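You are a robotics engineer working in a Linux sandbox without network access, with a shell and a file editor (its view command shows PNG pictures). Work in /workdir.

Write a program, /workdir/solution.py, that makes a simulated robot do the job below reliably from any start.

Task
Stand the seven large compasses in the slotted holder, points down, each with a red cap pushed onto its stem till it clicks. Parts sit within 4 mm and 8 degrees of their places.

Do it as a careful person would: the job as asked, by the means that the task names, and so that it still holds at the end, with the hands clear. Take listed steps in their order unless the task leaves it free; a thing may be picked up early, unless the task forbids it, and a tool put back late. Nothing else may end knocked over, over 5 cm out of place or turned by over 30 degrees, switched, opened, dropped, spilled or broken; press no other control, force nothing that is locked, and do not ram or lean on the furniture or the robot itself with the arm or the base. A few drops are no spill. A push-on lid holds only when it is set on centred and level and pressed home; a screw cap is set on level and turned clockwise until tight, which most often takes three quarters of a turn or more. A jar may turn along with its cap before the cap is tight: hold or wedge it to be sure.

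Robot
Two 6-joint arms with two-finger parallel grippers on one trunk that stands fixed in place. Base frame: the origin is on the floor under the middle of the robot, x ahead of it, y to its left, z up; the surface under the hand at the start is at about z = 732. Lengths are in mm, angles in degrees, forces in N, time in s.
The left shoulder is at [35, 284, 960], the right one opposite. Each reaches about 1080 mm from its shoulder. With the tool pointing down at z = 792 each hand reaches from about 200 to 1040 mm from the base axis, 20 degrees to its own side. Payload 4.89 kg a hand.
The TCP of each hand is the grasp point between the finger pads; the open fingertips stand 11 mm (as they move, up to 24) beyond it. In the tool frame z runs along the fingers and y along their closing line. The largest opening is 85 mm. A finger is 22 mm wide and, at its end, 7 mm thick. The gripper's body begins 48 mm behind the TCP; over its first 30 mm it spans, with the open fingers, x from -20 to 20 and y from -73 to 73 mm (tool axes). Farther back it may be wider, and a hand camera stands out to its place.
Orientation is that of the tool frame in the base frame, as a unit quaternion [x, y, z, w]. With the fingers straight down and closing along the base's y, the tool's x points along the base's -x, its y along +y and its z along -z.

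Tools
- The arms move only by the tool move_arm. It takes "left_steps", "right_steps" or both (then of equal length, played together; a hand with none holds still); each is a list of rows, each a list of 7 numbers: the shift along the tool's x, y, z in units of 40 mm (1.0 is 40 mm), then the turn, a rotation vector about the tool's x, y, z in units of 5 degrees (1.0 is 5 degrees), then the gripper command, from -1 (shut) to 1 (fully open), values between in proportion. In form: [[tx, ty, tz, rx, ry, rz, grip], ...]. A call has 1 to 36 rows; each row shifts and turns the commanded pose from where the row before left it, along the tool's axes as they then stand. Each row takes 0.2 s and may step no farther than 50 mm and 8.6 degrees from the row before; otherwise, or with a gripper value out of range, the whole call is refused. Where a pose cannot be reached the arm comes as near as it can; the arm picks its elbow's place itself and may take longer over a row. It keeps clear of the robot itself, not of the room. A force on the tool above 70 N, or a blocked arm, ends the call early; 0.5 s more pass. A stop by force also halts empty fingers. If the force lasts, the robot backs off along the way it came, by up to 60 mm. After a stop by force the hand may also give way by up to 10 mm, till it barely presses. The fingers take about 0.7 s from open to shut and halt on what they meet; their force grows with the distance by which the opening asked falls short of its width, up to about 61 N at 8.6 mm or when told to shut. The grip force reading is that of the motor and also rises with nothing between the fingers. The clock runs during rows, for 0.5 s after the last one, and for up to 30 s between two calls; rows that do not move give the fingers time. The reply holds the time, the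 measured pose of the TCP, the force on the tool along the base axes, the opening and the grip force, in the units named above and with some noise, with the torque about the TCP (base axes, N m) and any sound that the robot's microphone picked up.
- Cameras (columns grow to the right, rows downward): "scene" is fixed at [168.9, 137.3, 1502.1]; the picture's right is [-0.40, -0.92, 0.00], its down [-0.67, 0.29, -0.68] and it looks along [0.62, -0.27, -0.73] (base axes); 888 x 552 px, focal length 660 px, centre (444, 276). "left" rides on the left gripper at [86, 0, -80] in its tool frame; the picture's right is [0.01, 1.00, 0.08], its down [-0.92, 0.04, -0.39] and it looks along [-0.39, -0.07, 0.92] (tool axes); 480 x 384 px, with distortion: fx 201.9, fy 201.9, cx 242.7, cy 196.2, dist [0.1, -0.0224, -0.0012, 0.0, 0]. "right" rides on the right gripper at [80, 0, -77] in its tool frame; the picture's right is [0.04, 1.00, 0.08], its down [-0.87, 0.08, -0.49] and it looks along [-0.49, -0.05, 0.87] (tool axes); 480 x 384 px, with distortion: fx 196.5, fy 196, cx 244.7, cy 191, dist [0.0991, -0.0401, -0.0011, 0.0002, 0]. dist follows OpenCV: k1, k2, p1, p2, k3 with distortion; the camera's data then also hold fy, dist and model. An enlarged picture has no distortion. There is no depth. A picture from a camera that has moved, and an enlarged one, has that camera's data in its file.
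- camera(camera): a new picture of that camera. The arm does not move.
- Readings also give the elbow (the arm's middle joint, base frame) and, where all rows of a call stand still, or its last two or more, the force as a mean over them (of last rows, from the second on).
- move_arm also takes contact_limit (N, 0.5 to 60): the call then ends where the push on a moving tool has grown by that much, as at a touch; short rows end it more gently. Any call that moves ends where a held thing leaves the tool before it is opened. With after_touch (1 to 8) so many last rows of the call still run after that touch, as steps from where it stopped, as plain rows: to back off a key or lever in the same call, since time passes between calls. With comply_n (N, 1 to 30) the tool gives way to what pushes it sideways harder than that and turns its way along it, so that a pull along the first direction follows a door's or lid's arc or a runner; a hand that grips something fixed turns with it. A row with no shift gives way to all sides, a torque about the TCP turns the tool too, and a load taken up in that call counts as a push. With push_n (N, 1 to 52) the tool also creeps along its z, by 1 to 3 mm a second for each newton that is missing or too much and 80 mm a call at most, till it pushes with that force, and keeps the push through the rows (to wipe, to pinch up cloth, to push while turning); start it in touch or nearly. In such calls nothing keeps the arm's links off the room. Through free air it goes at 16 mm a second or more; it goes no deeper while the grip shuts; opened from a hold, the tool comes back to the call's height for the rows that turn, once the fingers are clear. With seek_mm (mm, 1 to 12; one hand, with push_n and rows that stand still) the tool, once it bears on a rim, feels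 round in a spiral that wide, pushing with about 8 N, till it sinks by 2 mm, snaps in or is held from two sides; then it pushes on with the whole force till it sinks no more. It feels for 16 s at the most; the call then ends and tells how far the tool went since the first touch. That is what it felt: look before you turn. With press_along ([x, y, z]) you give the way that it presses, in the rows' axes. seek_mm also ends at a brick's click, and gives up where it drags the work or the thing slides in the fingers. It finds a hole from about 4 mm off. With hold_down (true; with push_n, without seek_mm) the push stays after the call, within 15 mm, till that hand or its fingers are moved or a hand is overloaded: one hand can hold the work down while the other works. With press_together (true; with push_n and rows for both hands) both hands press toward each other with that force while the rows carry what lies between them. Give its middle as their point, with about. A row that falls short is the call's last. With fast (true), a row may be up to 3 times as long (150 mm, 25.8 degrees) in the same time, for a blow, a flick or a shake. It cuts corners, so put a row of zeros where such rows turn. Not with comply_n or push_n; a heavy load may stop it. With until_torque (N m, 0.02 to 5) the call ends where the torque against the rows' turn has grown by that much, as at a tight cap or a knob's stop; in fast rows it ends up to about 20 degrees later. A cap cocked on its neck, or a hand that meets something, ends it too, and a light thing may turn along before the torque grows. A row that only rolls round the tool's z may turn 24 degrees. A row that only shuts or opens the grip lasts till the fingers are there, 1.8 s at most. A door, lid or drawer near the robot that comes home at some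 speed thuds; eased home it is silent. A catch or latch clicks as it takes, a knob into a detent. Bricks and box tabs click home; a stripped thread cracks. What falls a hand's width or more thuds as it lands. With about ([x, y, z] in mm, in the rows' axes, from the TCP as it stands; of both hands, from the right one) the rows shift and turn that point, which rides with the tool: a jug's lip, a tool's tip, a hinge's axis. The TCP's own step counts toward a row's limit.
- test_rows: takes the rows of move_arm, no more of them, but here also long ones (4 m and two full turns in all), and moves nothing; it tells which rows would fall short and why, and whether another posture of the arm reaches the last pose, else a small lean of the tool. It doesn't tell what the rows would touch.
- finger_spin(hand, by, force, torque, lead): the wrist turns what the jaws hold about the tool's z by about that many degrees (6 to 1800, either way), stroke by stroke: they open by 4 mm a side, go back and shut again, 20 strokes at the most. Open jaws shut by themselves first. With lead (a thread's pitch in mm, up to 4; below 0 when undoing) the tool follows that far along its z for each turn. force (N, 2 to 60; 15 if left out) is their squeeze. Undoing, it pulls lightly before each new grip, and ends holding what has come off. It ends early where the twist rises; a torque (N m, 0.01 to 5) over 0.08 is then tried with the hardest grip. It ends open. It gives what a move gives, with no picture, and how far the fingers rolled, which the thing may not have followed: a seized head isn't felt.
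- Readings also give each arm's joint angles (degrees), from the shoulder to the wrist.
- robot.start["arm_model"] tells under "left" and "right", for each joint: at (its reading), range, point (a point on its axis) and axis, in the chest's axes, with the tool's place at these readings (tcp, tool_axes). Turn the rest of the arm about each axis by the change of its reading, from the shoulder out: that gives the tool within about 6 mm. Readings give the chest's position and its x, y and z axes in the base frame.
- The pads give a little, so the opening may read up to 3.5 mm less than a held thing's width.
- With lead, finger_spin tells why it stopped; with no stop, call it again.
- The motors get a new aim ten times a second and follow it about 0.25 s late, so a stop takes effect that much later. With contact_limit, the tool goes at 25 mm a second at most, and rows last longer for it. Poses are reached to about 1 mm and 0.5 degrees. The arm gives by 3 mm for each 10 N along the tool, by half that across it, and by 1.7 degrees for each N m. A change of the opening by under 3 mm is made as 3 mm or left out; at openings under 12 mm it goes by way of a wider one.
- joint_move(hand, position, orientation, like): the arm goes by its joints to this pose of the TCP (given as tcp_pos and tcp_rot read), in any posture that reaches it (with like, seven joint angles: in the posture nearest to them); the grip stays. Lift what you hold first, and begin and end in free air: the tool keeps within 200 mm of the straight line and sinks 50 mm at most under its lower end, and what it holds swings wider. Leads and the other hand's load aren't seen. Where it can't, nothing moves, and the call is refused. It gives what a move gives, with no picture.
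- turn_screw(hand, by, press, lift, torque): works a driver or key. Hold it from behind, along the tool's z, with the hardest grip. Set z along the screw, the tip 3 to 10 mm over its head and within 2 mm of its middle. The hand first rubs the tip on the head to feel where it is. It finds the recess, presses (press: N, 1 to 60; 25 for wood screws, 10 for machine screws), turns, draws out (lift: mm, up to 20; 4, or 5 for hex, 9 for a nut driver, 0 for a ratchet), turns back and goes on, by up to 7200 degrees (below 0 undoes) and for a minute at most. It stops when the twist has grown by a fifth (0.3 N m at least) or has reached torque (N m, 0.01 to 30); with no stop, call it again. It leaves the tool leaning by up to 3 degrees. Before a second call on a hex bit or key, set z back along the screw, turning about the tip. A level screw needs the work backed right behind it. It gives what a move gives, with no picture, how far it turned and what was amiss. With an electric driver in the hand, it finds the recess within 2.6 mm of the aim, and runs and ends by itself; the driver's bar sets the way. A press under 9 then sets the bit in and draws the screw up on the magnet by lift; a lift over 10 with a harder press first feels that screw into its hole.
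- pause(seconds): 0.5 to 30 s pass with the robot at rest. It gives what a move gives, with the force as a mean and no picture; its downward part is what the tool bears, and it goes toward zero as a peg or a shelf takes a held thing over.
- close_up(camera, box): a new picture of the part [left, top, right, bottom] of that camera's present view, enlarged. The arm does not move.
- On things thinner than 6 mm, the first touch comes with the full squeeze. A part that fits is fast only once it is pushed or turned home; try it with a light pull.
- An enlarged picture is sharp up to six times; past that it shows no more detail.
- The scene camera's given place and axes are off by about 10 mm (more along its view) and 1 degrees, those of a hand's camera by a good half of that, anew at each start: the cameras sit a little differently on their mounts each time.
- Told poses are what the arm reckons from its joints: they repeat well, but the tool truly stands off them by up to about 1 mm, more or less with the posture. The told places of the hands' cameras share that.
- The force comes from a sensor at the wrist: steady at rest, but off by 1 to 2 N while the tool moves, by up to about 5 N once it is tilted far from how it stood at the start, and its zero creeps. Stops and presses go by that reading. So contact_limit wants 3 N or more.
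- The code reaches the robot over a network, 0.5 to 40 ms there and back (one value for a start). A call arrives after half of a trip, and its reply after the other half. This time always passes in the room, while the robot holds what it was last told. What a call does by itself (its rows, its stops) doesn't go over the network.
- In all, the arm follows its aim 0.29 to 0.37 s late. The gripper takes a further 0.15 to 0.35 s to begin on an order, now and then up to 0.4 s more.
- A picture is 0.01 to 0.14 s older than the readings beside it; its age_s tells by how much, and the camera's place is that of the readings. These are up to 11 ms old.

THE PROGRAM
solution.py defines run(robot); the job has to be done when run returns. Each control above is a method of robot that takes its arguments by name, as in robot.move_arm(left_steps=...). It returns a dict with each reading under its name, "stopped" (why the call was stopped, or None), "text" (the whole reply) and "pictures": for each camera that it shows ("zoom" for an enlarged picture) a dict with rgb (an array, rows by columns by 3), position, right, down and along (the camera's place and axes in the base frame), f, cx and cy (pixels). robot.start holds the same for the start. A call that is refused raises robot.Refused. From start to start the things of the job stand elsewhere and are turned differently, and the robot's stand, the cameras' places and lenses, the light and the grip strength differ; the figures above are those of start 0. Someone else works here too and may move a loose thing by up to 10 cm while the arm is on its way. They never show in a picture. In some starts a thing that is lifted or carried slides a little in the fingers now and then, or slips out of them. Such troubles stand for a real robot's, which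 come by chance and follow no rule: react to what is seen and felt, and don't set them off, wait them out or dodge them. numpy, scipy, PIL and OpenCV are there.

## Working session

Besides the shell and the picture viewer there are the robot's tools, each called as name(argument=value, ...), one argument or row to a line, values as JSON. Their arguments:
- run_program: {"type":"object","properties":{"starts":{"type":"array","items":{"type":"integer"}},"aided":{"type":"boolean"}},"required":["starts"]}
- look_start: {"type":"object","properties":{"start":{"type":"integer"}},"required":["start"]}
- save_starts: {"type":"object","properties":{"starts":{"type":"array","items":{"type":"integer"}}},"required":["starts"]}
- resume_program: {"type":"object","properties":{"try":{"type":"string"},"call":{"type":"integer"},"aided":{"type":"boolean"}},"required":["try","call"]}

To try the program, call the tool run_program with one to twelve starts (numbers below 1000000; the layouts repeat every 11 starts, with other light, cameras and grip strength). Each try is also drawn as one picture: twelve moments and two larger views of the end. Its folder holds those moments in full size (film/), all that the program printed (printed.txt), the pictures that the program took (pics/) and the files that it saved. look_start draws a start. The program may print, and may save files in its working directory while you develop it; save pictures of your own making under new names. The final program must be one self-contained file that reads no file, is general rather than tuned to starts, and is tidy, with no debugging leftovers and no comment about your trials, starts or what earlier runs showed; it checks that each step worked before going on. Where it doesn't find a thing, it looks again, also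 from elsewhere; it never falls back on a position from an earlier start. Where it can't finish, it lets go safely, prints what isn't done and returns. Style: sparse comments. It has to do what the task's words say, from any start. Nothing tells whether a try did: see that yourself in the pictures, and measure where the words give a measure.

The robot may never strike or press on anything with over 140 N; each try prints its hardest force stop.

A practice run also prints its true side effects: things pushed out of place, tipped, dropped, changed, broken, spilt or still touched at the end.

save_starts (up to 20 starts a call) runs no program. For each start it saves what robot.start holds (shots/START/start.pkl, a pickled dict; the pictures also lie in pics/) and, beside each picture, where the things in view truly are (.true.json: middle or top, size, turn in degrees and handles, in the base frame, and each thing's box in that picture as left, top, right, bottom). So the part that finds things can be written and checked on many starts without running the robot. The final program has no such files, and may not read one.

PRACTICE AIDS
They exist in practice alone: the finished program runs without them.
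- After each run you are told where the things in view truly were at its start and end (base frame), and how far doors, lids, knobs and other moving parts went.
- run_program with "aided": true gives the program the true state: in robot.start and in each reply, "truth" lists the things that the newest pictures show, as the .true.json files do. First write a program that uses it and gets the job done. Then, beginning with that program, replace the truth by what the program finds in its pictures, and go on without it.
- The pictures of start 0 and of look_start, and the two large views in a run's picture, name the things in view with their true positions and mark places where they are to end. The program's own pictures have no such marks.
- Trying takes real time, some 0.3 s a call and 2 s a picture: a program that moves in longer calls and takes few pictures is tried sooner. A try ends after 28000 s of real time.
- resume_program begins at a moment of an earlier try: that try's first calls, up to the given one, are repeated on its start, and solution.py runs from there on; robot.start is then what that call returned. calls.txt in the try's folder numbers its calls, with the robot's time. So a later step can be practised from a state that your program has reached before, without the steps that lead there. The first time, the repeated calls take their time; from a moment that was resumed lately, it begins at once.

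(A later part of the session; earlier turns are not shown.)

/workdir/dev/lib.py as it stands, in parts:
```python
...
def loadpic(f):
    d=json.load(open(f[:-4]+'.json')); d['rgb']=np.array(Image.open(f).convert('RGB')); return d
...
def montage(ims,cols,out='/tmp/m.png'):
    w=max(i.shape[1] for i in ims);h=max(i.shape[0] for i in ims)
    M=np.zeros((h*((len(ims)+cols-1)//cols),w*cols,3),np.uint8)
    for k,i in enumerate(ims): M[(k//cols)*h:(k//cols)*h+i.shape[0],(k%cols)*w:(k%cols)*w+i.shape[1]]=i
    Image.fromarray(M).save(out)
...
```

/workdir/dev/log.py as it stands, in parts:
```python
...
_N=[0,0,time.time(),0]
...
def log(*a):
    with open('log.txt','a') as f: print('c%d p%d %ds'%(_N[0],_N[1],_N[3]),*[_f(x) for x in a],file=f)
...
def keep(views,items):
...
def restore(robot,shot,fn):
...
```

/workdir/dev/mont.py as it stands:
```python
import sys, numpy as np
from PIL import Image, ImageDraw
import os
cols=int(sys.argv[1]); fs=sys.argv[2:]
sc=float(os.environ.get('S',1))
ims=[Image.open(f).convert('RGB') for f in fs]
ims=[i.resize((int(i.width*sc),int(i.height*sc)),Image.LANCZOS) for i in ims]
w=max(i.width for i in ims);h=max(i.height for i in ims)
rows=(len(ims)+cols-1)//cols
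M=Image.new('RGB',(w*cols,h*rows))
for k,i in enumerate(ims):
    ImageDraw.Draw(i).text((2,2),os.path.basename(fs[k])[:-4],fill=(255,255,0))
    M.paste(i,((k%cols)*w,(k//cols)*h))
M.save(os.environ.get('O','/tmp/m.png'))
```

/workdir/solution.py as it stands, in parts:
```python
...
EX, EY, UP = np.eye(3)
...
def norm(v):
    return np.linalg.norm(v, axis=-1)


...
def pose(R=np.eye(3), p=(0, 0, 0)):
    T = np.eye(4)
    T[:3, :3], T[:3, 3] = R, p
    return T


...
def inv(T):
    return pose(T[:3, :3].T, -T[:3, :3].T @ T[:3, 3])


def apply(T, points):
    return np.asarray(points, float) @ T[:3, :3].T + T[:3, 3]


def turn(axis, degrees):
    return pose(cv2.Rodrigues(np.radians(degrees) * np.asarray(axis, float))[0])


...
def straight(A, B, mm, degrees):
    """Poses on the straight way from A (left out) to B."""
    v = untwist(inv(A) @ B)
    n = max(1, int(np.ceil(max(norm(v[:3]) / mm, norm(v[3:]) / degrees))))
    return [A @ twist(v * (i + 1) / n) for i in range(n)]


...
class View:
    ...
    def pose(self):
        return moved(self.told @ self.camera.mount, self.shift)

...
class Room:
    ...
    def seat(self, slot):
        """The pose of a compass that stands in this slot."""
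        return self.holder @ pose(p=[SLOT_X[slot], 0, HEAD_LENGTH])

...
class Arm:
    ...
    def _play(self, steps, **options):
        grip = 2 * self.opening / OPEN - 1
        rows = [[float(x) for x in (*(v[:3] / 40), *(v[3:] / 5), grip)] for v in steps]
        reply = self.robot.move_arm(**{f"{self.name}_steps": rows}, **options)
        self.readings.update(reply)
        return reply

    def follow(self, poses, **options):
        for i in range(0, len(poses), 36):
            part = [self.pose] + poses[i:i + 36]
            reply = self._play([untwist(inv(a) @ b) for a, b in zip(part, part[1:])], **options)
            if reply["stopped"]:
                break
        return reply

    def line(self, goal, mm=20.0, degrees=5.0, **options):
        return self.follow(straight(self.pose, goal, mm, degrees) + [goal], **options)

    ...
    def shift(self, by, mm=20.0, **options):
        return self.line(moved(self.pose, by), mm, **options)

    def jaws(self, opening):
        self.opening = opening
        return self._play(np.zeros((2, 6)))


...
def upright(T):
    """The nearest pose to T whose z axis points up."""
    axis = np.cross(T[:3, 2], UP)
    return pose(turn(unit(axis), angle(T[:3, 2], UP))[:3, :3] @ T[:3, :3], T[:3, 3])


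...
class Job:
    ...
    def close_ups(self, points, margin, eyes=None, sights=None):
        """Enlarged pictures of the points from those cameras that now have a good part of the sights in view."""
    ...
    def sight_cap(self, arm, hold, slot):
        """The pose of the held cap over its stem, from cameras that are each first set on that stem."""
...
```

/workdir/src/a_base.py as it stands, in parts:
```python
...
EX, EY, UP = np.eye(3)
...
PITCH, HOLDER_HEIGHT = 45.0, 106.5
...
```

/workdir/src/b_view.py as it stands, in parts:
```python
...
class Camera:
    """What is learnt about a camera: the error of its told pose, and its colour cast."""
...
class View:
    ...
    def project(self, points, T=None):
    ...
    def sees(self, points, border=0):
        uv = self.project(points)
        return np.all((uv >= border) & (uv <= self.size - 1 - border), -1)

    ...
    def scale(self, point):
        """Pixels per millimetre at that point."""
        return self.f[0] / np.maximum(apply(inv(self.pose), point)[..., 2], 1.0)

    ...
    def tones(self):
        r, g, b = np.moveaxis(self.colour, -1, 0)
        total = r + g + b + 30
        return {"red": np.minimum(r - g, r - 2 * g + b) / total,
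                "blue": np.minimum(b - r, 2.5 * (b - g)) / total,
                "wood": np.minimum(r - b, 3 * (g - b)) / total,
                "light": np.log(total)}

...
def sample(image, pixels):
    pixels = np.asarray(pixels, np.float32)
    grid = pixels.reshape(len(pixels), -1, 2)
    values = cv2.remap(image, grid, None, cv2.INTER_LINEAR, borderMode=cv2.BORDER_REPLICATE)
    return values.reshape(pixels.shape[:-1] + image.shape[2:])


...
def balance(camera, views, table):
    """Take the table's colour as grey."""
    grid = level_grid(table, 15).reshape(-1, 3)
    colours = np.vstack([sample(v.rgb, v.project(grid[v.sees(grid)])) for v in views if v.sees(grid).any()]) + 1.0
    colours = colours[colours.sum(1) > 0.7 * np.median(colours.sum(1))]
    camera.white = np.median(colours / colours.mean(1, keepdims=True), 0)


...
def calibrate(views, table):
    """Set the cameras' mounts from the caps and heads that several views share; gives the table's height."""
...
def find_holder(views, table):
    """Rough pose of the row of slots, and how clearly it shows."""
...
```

```bash
cd /workdir && d=$(ls -d runs/* | tail -1); echo $d; grep -v sight $d/log.txt | cut -d' ' -f4-; S=0.6 python3 dev/mont.py 2 $d/k*.jpg
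```

```text
runs/018_start0
[1.20 1.00 12] [0.86 0.62 0.69] [0.10 -0.00 0.00]
[1.20 0.00 12] [0.96 0.52 -0.11] [0.00 0.10 0.10]
[1.20 -1.00 12] [1.00 0.55 -0.26] [0.20 0.10 2.60]
[1.20 -2.00 12] [0.90 0.76 -0.26] [-0.00 -0.20 5.10]
[0.20 -2.00 12] [0.90 0.76 -0.26] [-0.10 -0.20 5.40]
[-0.80 -2.00 12] [-0.24 0.45 -0.32] [0.69 -0.31 5.90]
[-1.80 -2.00 12] [-1.44 0.37 -0.22] [0.70 -0.11 5.30]
[-2.80 -2.00 12] [-2.62 0.42 0.04] [0.50 -0.21 4.70]
[-3.80 -2.00 12] [-3.82 0.44 0.04] [0.80 -0.11 5.00]
[-4.80 -2.00 12] [-4.82 0.16 -0.06] [0.49 -0.61 4.50]
[-5.80 -2.00 12] [-5.16 0.23 0.08] [2.49 -0.35 4.30]
[-6.80 -2.00 12] [-6.13 0.23 -0.05] [1.80 -0.13 3.60]
[-7.80 -2.00 12] [-6.59 0.20 -0.01] [3.40 -0.26 4.20]
[-8.80 -2.00 12] [-6.99 -0.01 -0.25] [6.88 -0.93 4.00]
[-8.80 -3.50 12] [-7.04 0.00 -0.28] [5.30 -0.20 6.00]
[-6.60 -3.50 9.00] [-6.33 0.27 -0.14] [1.21 0.38 7.30]
[-4.40 -3.50 6.00] [-4.13 0.20 -0.82] [1.10 0.18 7.70]
[-2.20 -3.50 3.00] [-2.02 0.27 -1.69] [0.80 0.09 4.30]
[-0.00 -3.50 0] [-0.41 -0.19 -3.80] [-0.10 0.00 0.00]
[0 -5.00 0] [-0.32 -0.24 -5.17] [-0.31 -0.29 0.50]
[0 -6.50 0] [-0.56 -0.10 -5.57] [-0.41 -0.29 3.00]
[1.20 1.00 12] [1.33 0.49 1.11] [-0.09 0.40 0.20]
[1.20 0.00 12] [1.53 0.49 0.11] [0.21 0.30 0.20]
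[1.20 -1.00 12] [1.55 0.44 0.13] [0.10 0.20 3.00]
[1.20 -2.00 12] [1.60 0.53 0.09] [-0.30 0.01 5.20]
[0.20 -2.00 12] [1.49 -0.07 0.19] [0.23 1.60 5.50]
[-0.80 -2.00 12] [0.21 0.23 0.10] [0.22 1.30 5.50]
[-1.80 -2.00 12] [-0.79 0.35 0.40] [0.71 0.79 5.20]
[-2.80 -2.00 12] [-1.90 0.17 0.40] [0.71 0.79 5.30]
[-3.80 -2.00 12] [-3.11 0.02 0.39] [0.20 -0.10 4.60]
[-4.80 -2.00 12] [-4.21 -0.06 0.39] [0.50 -0.01 5.30]
[-5.80 -2.00 12] [-4.38 -0.09 0.39] [3.02 0.94 5.60]
[-6.80 -2.00 12] [-4.38 -0.09 0.39] [3.22 0.84 5.70]
[-7.80 -2.00 12] [-5.20 0.08 0.45] [3.68 -0.97 5.70]
[-8.80 -2.00 12] [-5.17 0.11 0.40] [6.08 -1.21 5.70]
[-8.80 -3.50 12] [-5.57 0.22 -0.10] [6.08 -1.21 7.90]
[-6.60 -3.50 9.00] [-5.15 -0.33 -0.20] [0.58 -1.11 7.30]
[-4.40 -3.50 6.00] [-2.84 -0.28 -0.57] [0.11 0.70 5.00]
[-2.20 -3.50 3.00] [-1.48 -0.17 -1.38] [0.59 -0.61 4.60]
[-0.00 -3.50 0] [0.94 0.43 -3.44] [-0.21 -0.30 -0.40]
[0 -5.00 0] [0.82 -0.45 -4.34] [0.30 -0.11 -0.10]
[0 -6.50 0] [0.73 -0.46 -5.84] [-0.00 -0.10 -0.20]
real 56.16
```

View /tmp/m.png

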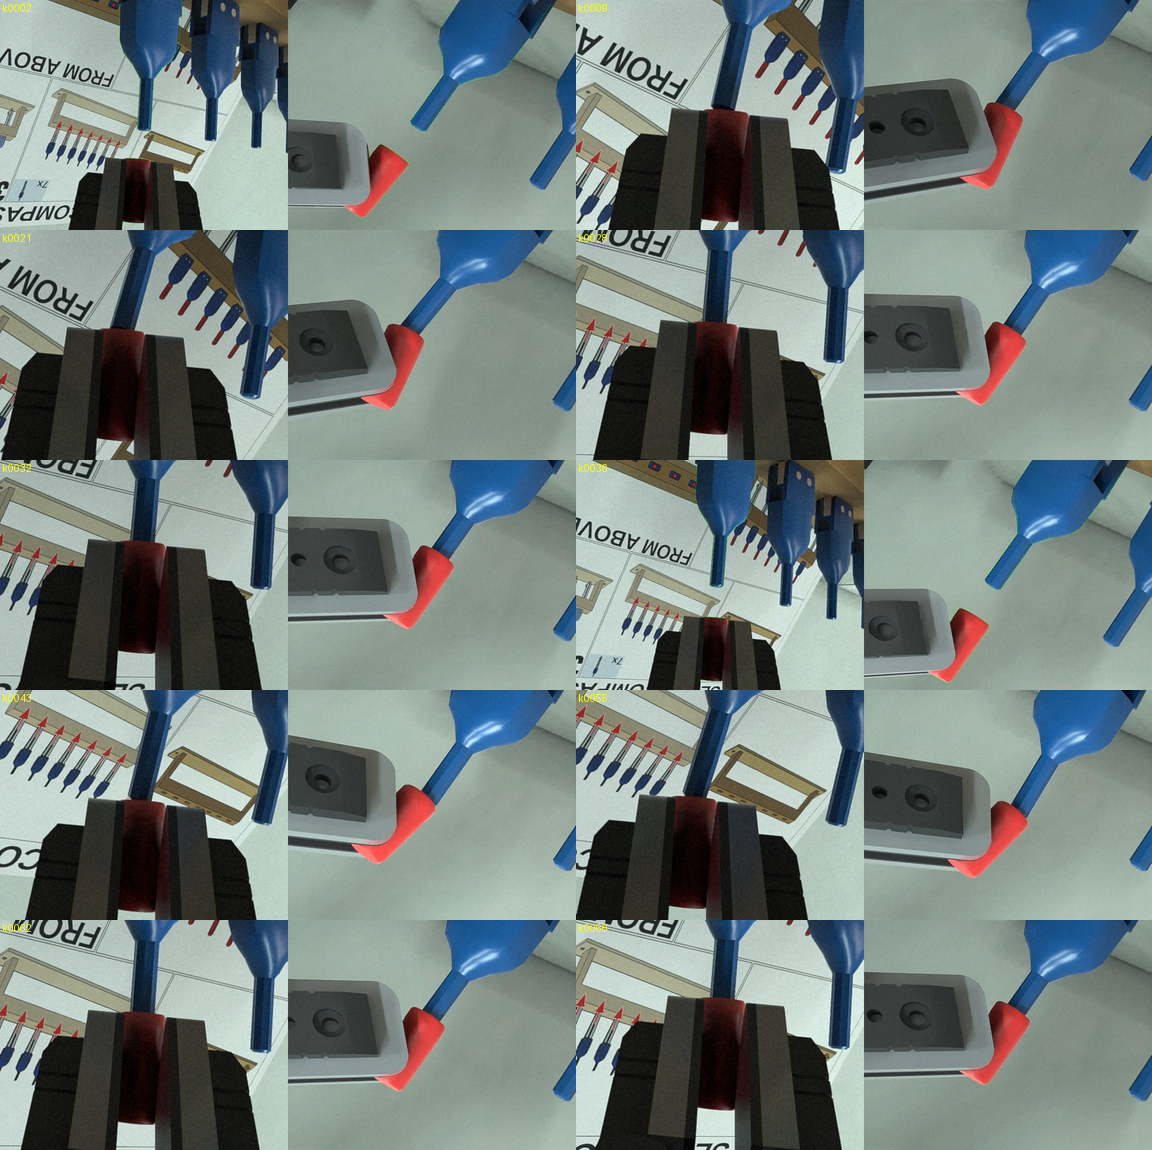

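```bash
cd /workdir && cat > dev/exp6.py <<'E'
def run(robot):
    job=restore(robot,0,'/workdir/runs/008_start0/cal.pkl')
    job.room.filled[:]=True; job.room.litter=18
    name,hold,slot=pickle.load(open('/workdir/runs/010_start0/hold.pkl','rb')); arm=job.arms[0]
    top=job.room.seat(slot)[:3,3]; H=job.room.holder
    mouth=lambda: apply(arm.pose@hold,-10.5*UP)
    u=-H[:3,1]; v=np.cross(UP,u); B=np.array([u,v,UP])
    try:
      tests=[(1.2,0),(0.2,0),(-.5,0),(2.2,0),(3,0),(1.2,.8),(1.2,-.8),(1.2,1.5),(1.2,-1.5),(2.2,1),(.3,1),(1.2,0)]
      for n,(e0,d) in enumerate(tests):
        hold=inv(arm.pose)@job.sight_cap(arm,hold,slot)[0]
        R0=upright(arm.pose@hold)[:3,:3]
        def at(e,z,th): return pose(turn(v,th)[:3,:3]@R0,top+e*u+z*UP+d*v*th/14)@pose(p=[0,0,10.5])@inv(hold)
        def pic(): keep(job.close_ups([top-10*UP,top+14*UP],10,[arm.eye,job.arms[1].eye],top-25*UP),[])
        arm.line(at(e0,2,14),4,4); f0=arm.force; s0=B@(mouth()-top)
        keys=[at(e0,2,14),at(e0,-2,14),at(-8,-2.5,14),at(-5,-3,5),at(0,-4,0)]
        r=arm.follow([T for a,b in zip(keys,keys[1:]) for T in straight(a,b,1,1.5)]+keys[-1:])
        log('TRY',e0,d,s0,'end',B@(mouth()-top),B@(arm.force-f0),apply(hold,-10.5*UP))
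        if n<len(tests)-1: arm.shift(9*UP,3); arm.line(at(0,10,0),4)
      p0=arm.pose
      for k in range(32):
            r=arm._play([np.r_[-p0[2,:3]*1,0,0,0],np.zeros(6)])
            log(k,B@(mouth()-top),B@(arm.force-f0),arm.width)
            if k%5==2: pic()
            if norm(arm.force-f0)>40: break
      pic()
      arm.jaws(22); pic()
    except Exception: log(traceback.format_exc())
    log('real',time.time()-_N[2])
E
cat src/*.py dev/log.py dev/exp6.py > solution.py
```

```text
(no output)
```

resume_program(
  try="016_start0",
  call=416,
)

```text
start 0: the program ran to its end; ended at 690 s after 118 calls; force stops 0; side effects: the hand isn't clear of batch compass5; picture: runs/019_start0/film.png
truly, at the start (base frame, mm): large compass middle [988.0, -44.0, 750.0], turned 174.0 degrees; large compass middle [948.0, -63.0, 750.0], turned -7.0 degrees; large compass middle [888.0, -60.0, 750.0], turned -171.0 degrees; large compass middle [851.0, -52.0, 750.0], turned 178.0 degrees; large compass middle [818.0, -48.0, 750.0], turned -11.0 degrees; large compass middle [773.0, -36.0, 750.0], turned 173.0 degrees; large compass middle [726.0, -48.0, 750.0], turned 177.0 degrees; red cap middle [659.0, -26.0, 736.0], turned 152.0 degrees; red cap middle [776.0, -215.0, 736.0], turned 75.0 degrees; red cap middle [449.0, -103.0, 736.0], turned -83.0 degrees; red cap middle [575.0, -223.0, 736.0], turned 111.0 degrees; red cap middle [755.0, -254.0, 742.0], turned -48.0 degrees; red cap middle [513.0, -122.0, 742.0], turned 51.0 degrees; red cap middle [431.0, -282.0, 736.0], turned 93.0 degrees; leaflet middle [752.0, -470.0, 855.0], turned -174.0 degrees; peg board middle [579.0, -106.0, 737.0], turned 167.0 degrees
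truly, at the end (base frame, mm): large compass middle [864.0, -280.0, 822.0], turned -177.0 degrees; large compass middle [684.0, -283.0, 822.0], turned 3.0 degrees; large compass middle [729.0, -282.0, 822.0], turned -178.0 degrees; large compass middle [639.0, -284.0, 822.0], turned -175.0 degrees; large compass middle [594.0, -283.0, 822.0], turned 1.0 degrees; large compass middle [819.0, -281.0, 822.0], turned -180.0 degrees; large compass middle [774.0, -282.0, 822.0], turned 179.0 degrees; red cap middle [659.0, -26.0, 736.0], turned 152.0 degrees; red cap middle [776.0, -215.0, 736.0], turned 75.0 degrees; red cap middle [449.0, -103.0, 736.0], turned -83.0 degrees; red cap middle [575.0, -223.0, 736.0], turned 111.0 degrees; red cap middle [755.0, -254.0, 742.0], turned -48.0 degrees; red cap middle [594.0, -283.0, 893.0], turned 139.0 degrees; red cap middle [431.0, -282.0, 736.0], turned 93.0 degrees; pencil leg middle [599.0, -283.0, 795.0], turned to 0.1 degrees (shut 0.0, open 60.0); pencil leg middle [634.0, -284.0, 795.0], turned to 0.0 degrees (shut 0.0, open 60.0)
truly, parts that move: pencil leg turns from 0 (shut) to 60 (open) degrees: 0 at the start, 0 to 0 on the way, 0 at the end; pencil leg turns from 0 (shut) to 60 (open) degrees: 0 at the start, 0 to 0 on the way, 0 at the end; pencil leg turns from 0 (shut) to 60 (open) degrees: 0 at the start, 0 to 0 on the way, 0 at the end; pencil leg turns from 0 (shut) to 60 (open) degrees: 0 at the start, 0 to 0 on the way, 0 at the end; pencil leg turns from 0 (shut) to 60 (open) degrees: 0 at the start, 0 to 0 on the way, 0 at the end; pencil leg turns from 0 (shut) to 60 (open) degrees: -0 at the start, -0 to -0 on the way, 0 at the end; pencil leg turns from 0 (shut) to 60 (open) degrees: -0 at the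 start, -0 to 0.1 on the way, 0.1 at the end; pencil leg turns from 0 (shut) to 60 (open) degrees: 0 at the start, 0 to 0.1 on the way, 0.1 at the end
```

```bash
cd /workdir && d=$(ls -d runs/* | tail -1); echo $d; grep -v sight $d/log.txt | cut -d' ' -f4-; S=0.6 python3 dev/mont.py 2 $(ls $d/k*.jpg | tail -8)
```

```text
runs/019_start0
TRY 1.20 0 [0.40 -0.19 1.86] end [0.09 1.07 -3.83] [-0.21 -0.70 0.60] [4.52 0.59 31.99]
TRY 0.20 0 [0.44 0.14 2.17] end [-0.48 -0.98 -0.04] [-1.57 1.63 10.70] [4.05 -0.57 32.51]
TRY -0.50 0 [-1.31 -0.23 2.43] end [-0.30 0.08 0.31] [0.81 0.29 10.40] [3.49 -1.18 32.65]
TRY 2.20 0 [2.03 -0.86 1.95] end [-1.37 0.65 -4.03] [-0.51 -0.39 0.20] [3.69 -1.16 32.53]
TRY 3 0 [2.54 0.19 2.85] end [-0.01 -0.18 -3.35] [-0.23 -1.40 5.70] [3.40 -3.01 33.12]
TRY 1.20 0.80 [1.36 0.59 1.33] end [-0.37 0.34 -3.33] [-0.41 -0.59 0.80] [3.51 -0.85 32.44]
TRY 1.20 -0.80 [0.61 -1.08 2.79] end [-0.12 0.70 -4.26] [-0.01 -0.50 0.50] [3.60 -1.47 32.50]
TRY 1.20 1.50 [1.19 1.49 2.11] end [-0.23 0.87 0.46] [0.42 0.99 10.90] [3.43 -1.24 32.41]
TRY 1.20 -1.50 [1.42 -1.44 1.75] end [-0.80 0.02 0.49] [0.45 -2.81 9.80] [3.18 -0.93 32.81]
TRY 2.20 1 [1.77 0.78 2.13] end [-0.10 -0.02 -4.45] [-0.41 -0.59 0.60] [3.52 -1.30 32.65]
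TRY 0.30 1 [0.15 1.43 2.51] end [-0.14 0.56 0.32] [0.81 0.39 11.60] [3.57 -1.23 32.50]
TRY 1.20 0 [0.84 0.41 3.10] end [-0.22 -1.10 -4.40] [0.28 -1.11 0.70] [3.49 -0.99 32.62]
0 [-0.03 -1.04 -4.49] [0.69 -0.71 3.30] 9.30
1 [0.03 -1.43 -6.00] [0.89 -0.82 3.80] 9.30
2 [0.09 -1.16 -8.06] [-0.02 -1.10 1.10] 9.30
3 [-0.02 -1.26 -8.56] [-0.12 -1.30 1.50] 9.30
4 [0.20 -1.10 -8.58] [1.89 -0.33 3.10] 9.30
5 [0.15 -1.01 -8.55] [0.88 -1.02 6.10] 9.30
6 [0.06 -1.08 -11.46] [0.69 -0.71 1.80] 9.30
7 [-0.27 -1.15 -11.49] [1.48 -1.13 3.70] 9.30
8 [-0.05 -1.34 -13.71] [0.89 -0.72 1.20] 9.30
9 [0.05 -1.48 -14.26] [0.79 -0.51 1.40] 9.30
10 [-0.14 -1.30 -15.17] [0.49 -0.71 1.70] 9.30
11 [-0.59 -1.19 -16.25] [1.89 -0.53 1.80] 9.30
12 [-0.47 -1.21 -16.24] [0.88 -0.92 3.90] 9.30
13 [-0.51 -1.24 -16.21] [0.99 -0.72 5.90] 9.30
14 [-0.43 -1.21 -16.24] [1.08 -1.12 7.90] 9.30
15 [-0.48 -1.14 -16.35] [1.29 -0.72 9.90] 9.30
16 [-0.40 -1.11 -16.38] [1.58 -1.03 12.20] 9.30
17 [-0.39 -1.07 -16.34] [1.78 -1.03 14.50] 9.30
18 [-0.48 -1.02 -16.40] [1.78 -0.93 17.00] 9.30
19 [-0.51 -1.04 -16.37] [1.79 -0.83 19.60] 9.30
20 [-0.60 -1.00 -16.33] [2.09 -0.64 22.20] 9.30
21 [-0.63 -0.82 -16.59] [2.28 -0.94 24.60] 9.30
22 [-0.81 -0.89 -16.66] [2.28 -1.04 27.20] 9.30
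23 [-0.97 -0.79 -16.66] [2.59 -0.75 29.60] 9.30
   TEXT [heard: snap]
24 [-1.20 -0.65 -17.27] [3.08 -1.36 30.10] 9.30
25 [-1.23 -0.70 -17.36] [3.18 -1.26 31.90] 9.30
26 [-1.03 -0.70 -17.36] [2.50 -0.05 34.50] 9.30
27 [-1.25 -0.67 -17.38] [3.58 -1.07 36.90] 9.30
28 [-1.20 -0.70 -17.37] [3.58 -0.97 36.70] 9.30
29 [-1.02 -0.73 -17.32] [2.70 0.05 39.50] 9.30
30 [-1.34 -0.60 -17.35] [3.38 -0.96 41.50] 9.30
real 132.09
```

View /tmp/m.png

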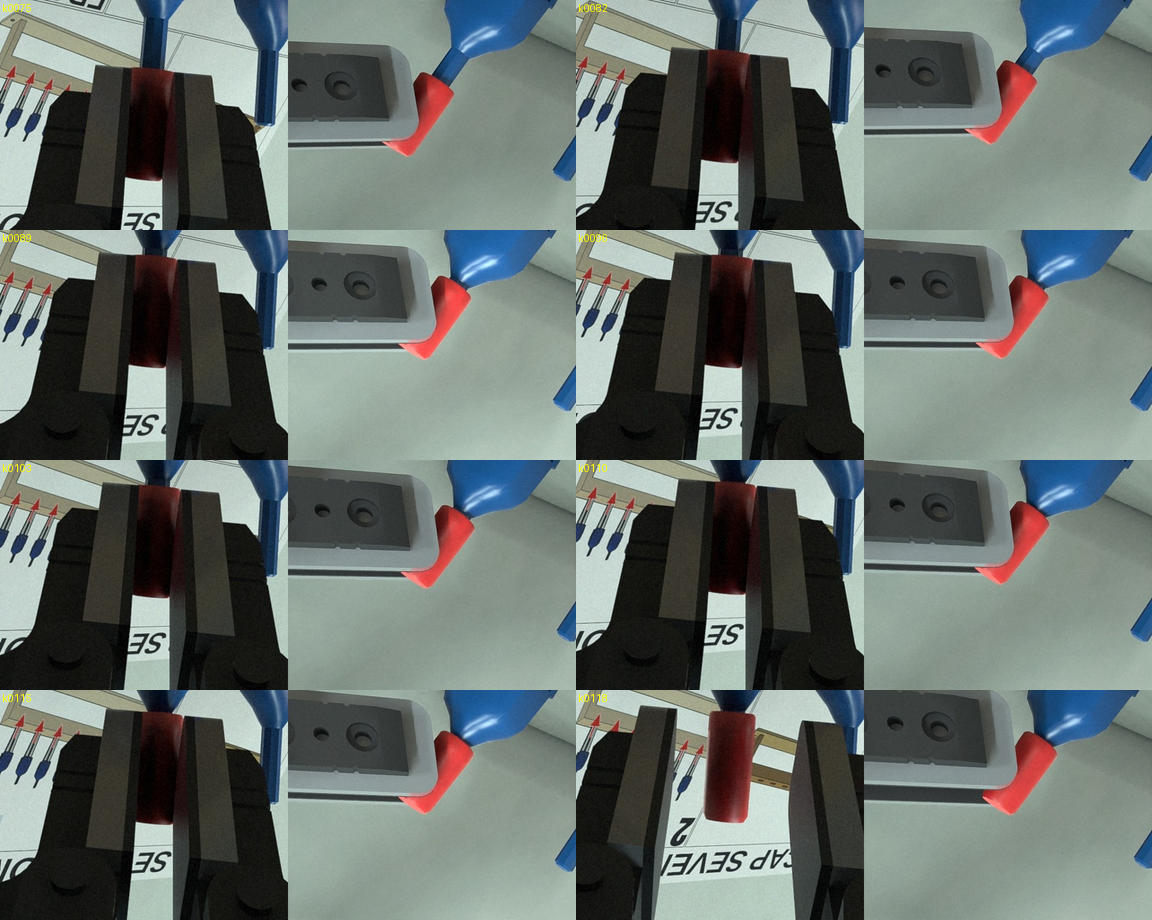

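```bash
cd /workdir && cat >> dev/lib.py <<'E'
def bearings(run,n=11):
    fn=f'/tmp/bear_{run}.pkl'
    cs={k:Camera(k) for k in('scene','left','right')}
    fs=[f for f in sorted(glob.glob(f'/workdir/runs/{run}/pics/*.png')) if 'zoom' not in f and '/000_' not in f][:n]
    views=[View(cs[f[:-4].split('_')[-1]],loadpic(f)) for f in fs]
    for c in cs.values(): balance(c,[v for v in views if v.camera is c],732)
    table,tracks=calibrate(views,732); H=find_holder(views,table)[1]
    front=np.mean([t[0][2] for _,t in tracks],0)-H[:3,3]; H=H@turn(UP,180*(front@H[:3,1]<0))
    return views,table,H
E
cat > /tmp/lf.py <<'E'
exec(open('/workdir/dev/lib.py').read())
def find_leaflet(views, holder, lean=35):
    step = 4.0
    u, d, h = np.arange(-480, 481, step), np.arange(0, 220, step), np.arange(20, 280, step)
    foot = holder @ pose(p=[0, 0, -HOLDER_HEIGHT])
    slope = turn(EX, lean)[:3, 2]
    grid = apply(foot, u[:, None, None, None] * EX - d[:, None, None] * EY + h[:, None] * slope)
    total, squares, count = np.zeros((3, *grid.shape[:-1]))
    for view in views:
        size = view.scale(grid.mean((0, 1, 2)))
        if size > 2: continue
        light = view.tones["light"]
        marks = np.tanh(12 * (cv2.GaussianBlur(light, (0, 0), 2 * size) - cv2.GaussianBlur(light, (0, 0), 5 * size)))
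        seen = view.sees(grid)
        values = sample(marks, view.project(grid)) * seen
        total, squares, count = total + values, squares + values ** 2, count + seen
    return ((total ** 2 - squares) / np.maximum(count * (count - 1), 6)).mean(-1)
ims=[]
for s in sys.argv[1:]:
    views,table,H=bearings('009_start'+s); t=time.time()
    for lean in (30,35):
        A=find_leaflet(views,H,lean); print(s,H[:3,3],H[:3,0],A.max(),time.time()-t)
        ims.append(cv2.resize(np.dstack([np.uint8(np.clip(A.T*900,0,255))]*3),None,fx=3,fy=3,interpolation=0))
montage(ims,2)
E
python3 /tmp/lf.py 0 1 2 4
```

```text
0 [ 731.   -282.    837.74] [1.   0.02 0.  ] 0.3581465763038679 1.2870509624481201
0 [ 731.   -282.    837.74] [1.   0.02 0.  ] 0.2354278548054058 2.443898916244507
1 [900.5  -9.  827.3] [0.03 1.   0.  ] 0.22515526800702962 1.187323808670044
1 [900.5  -9.  827.3] [0.03 1.   0.  ] 0.17221366940392172 2.3067634105682373
2 [ 755.   -192.    842.26] [0.99 0.11 0.  ] 0.3981774322625667 1.1423580646514893
2 [ 755.   -192.    842.26] [0.99 0.11 0.  ] 0.20905683840164163 2.300691843032837
4 [ 732.5  -292.5   845.45] [ 1.   -0.01  0.  ] 0.605684709392593 0.9955127239227295
4 [ 732.5  -292.5   845.45] [ 1.   -0.01  0.  ] 0.3395429906849025 2.0295002460479736
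```

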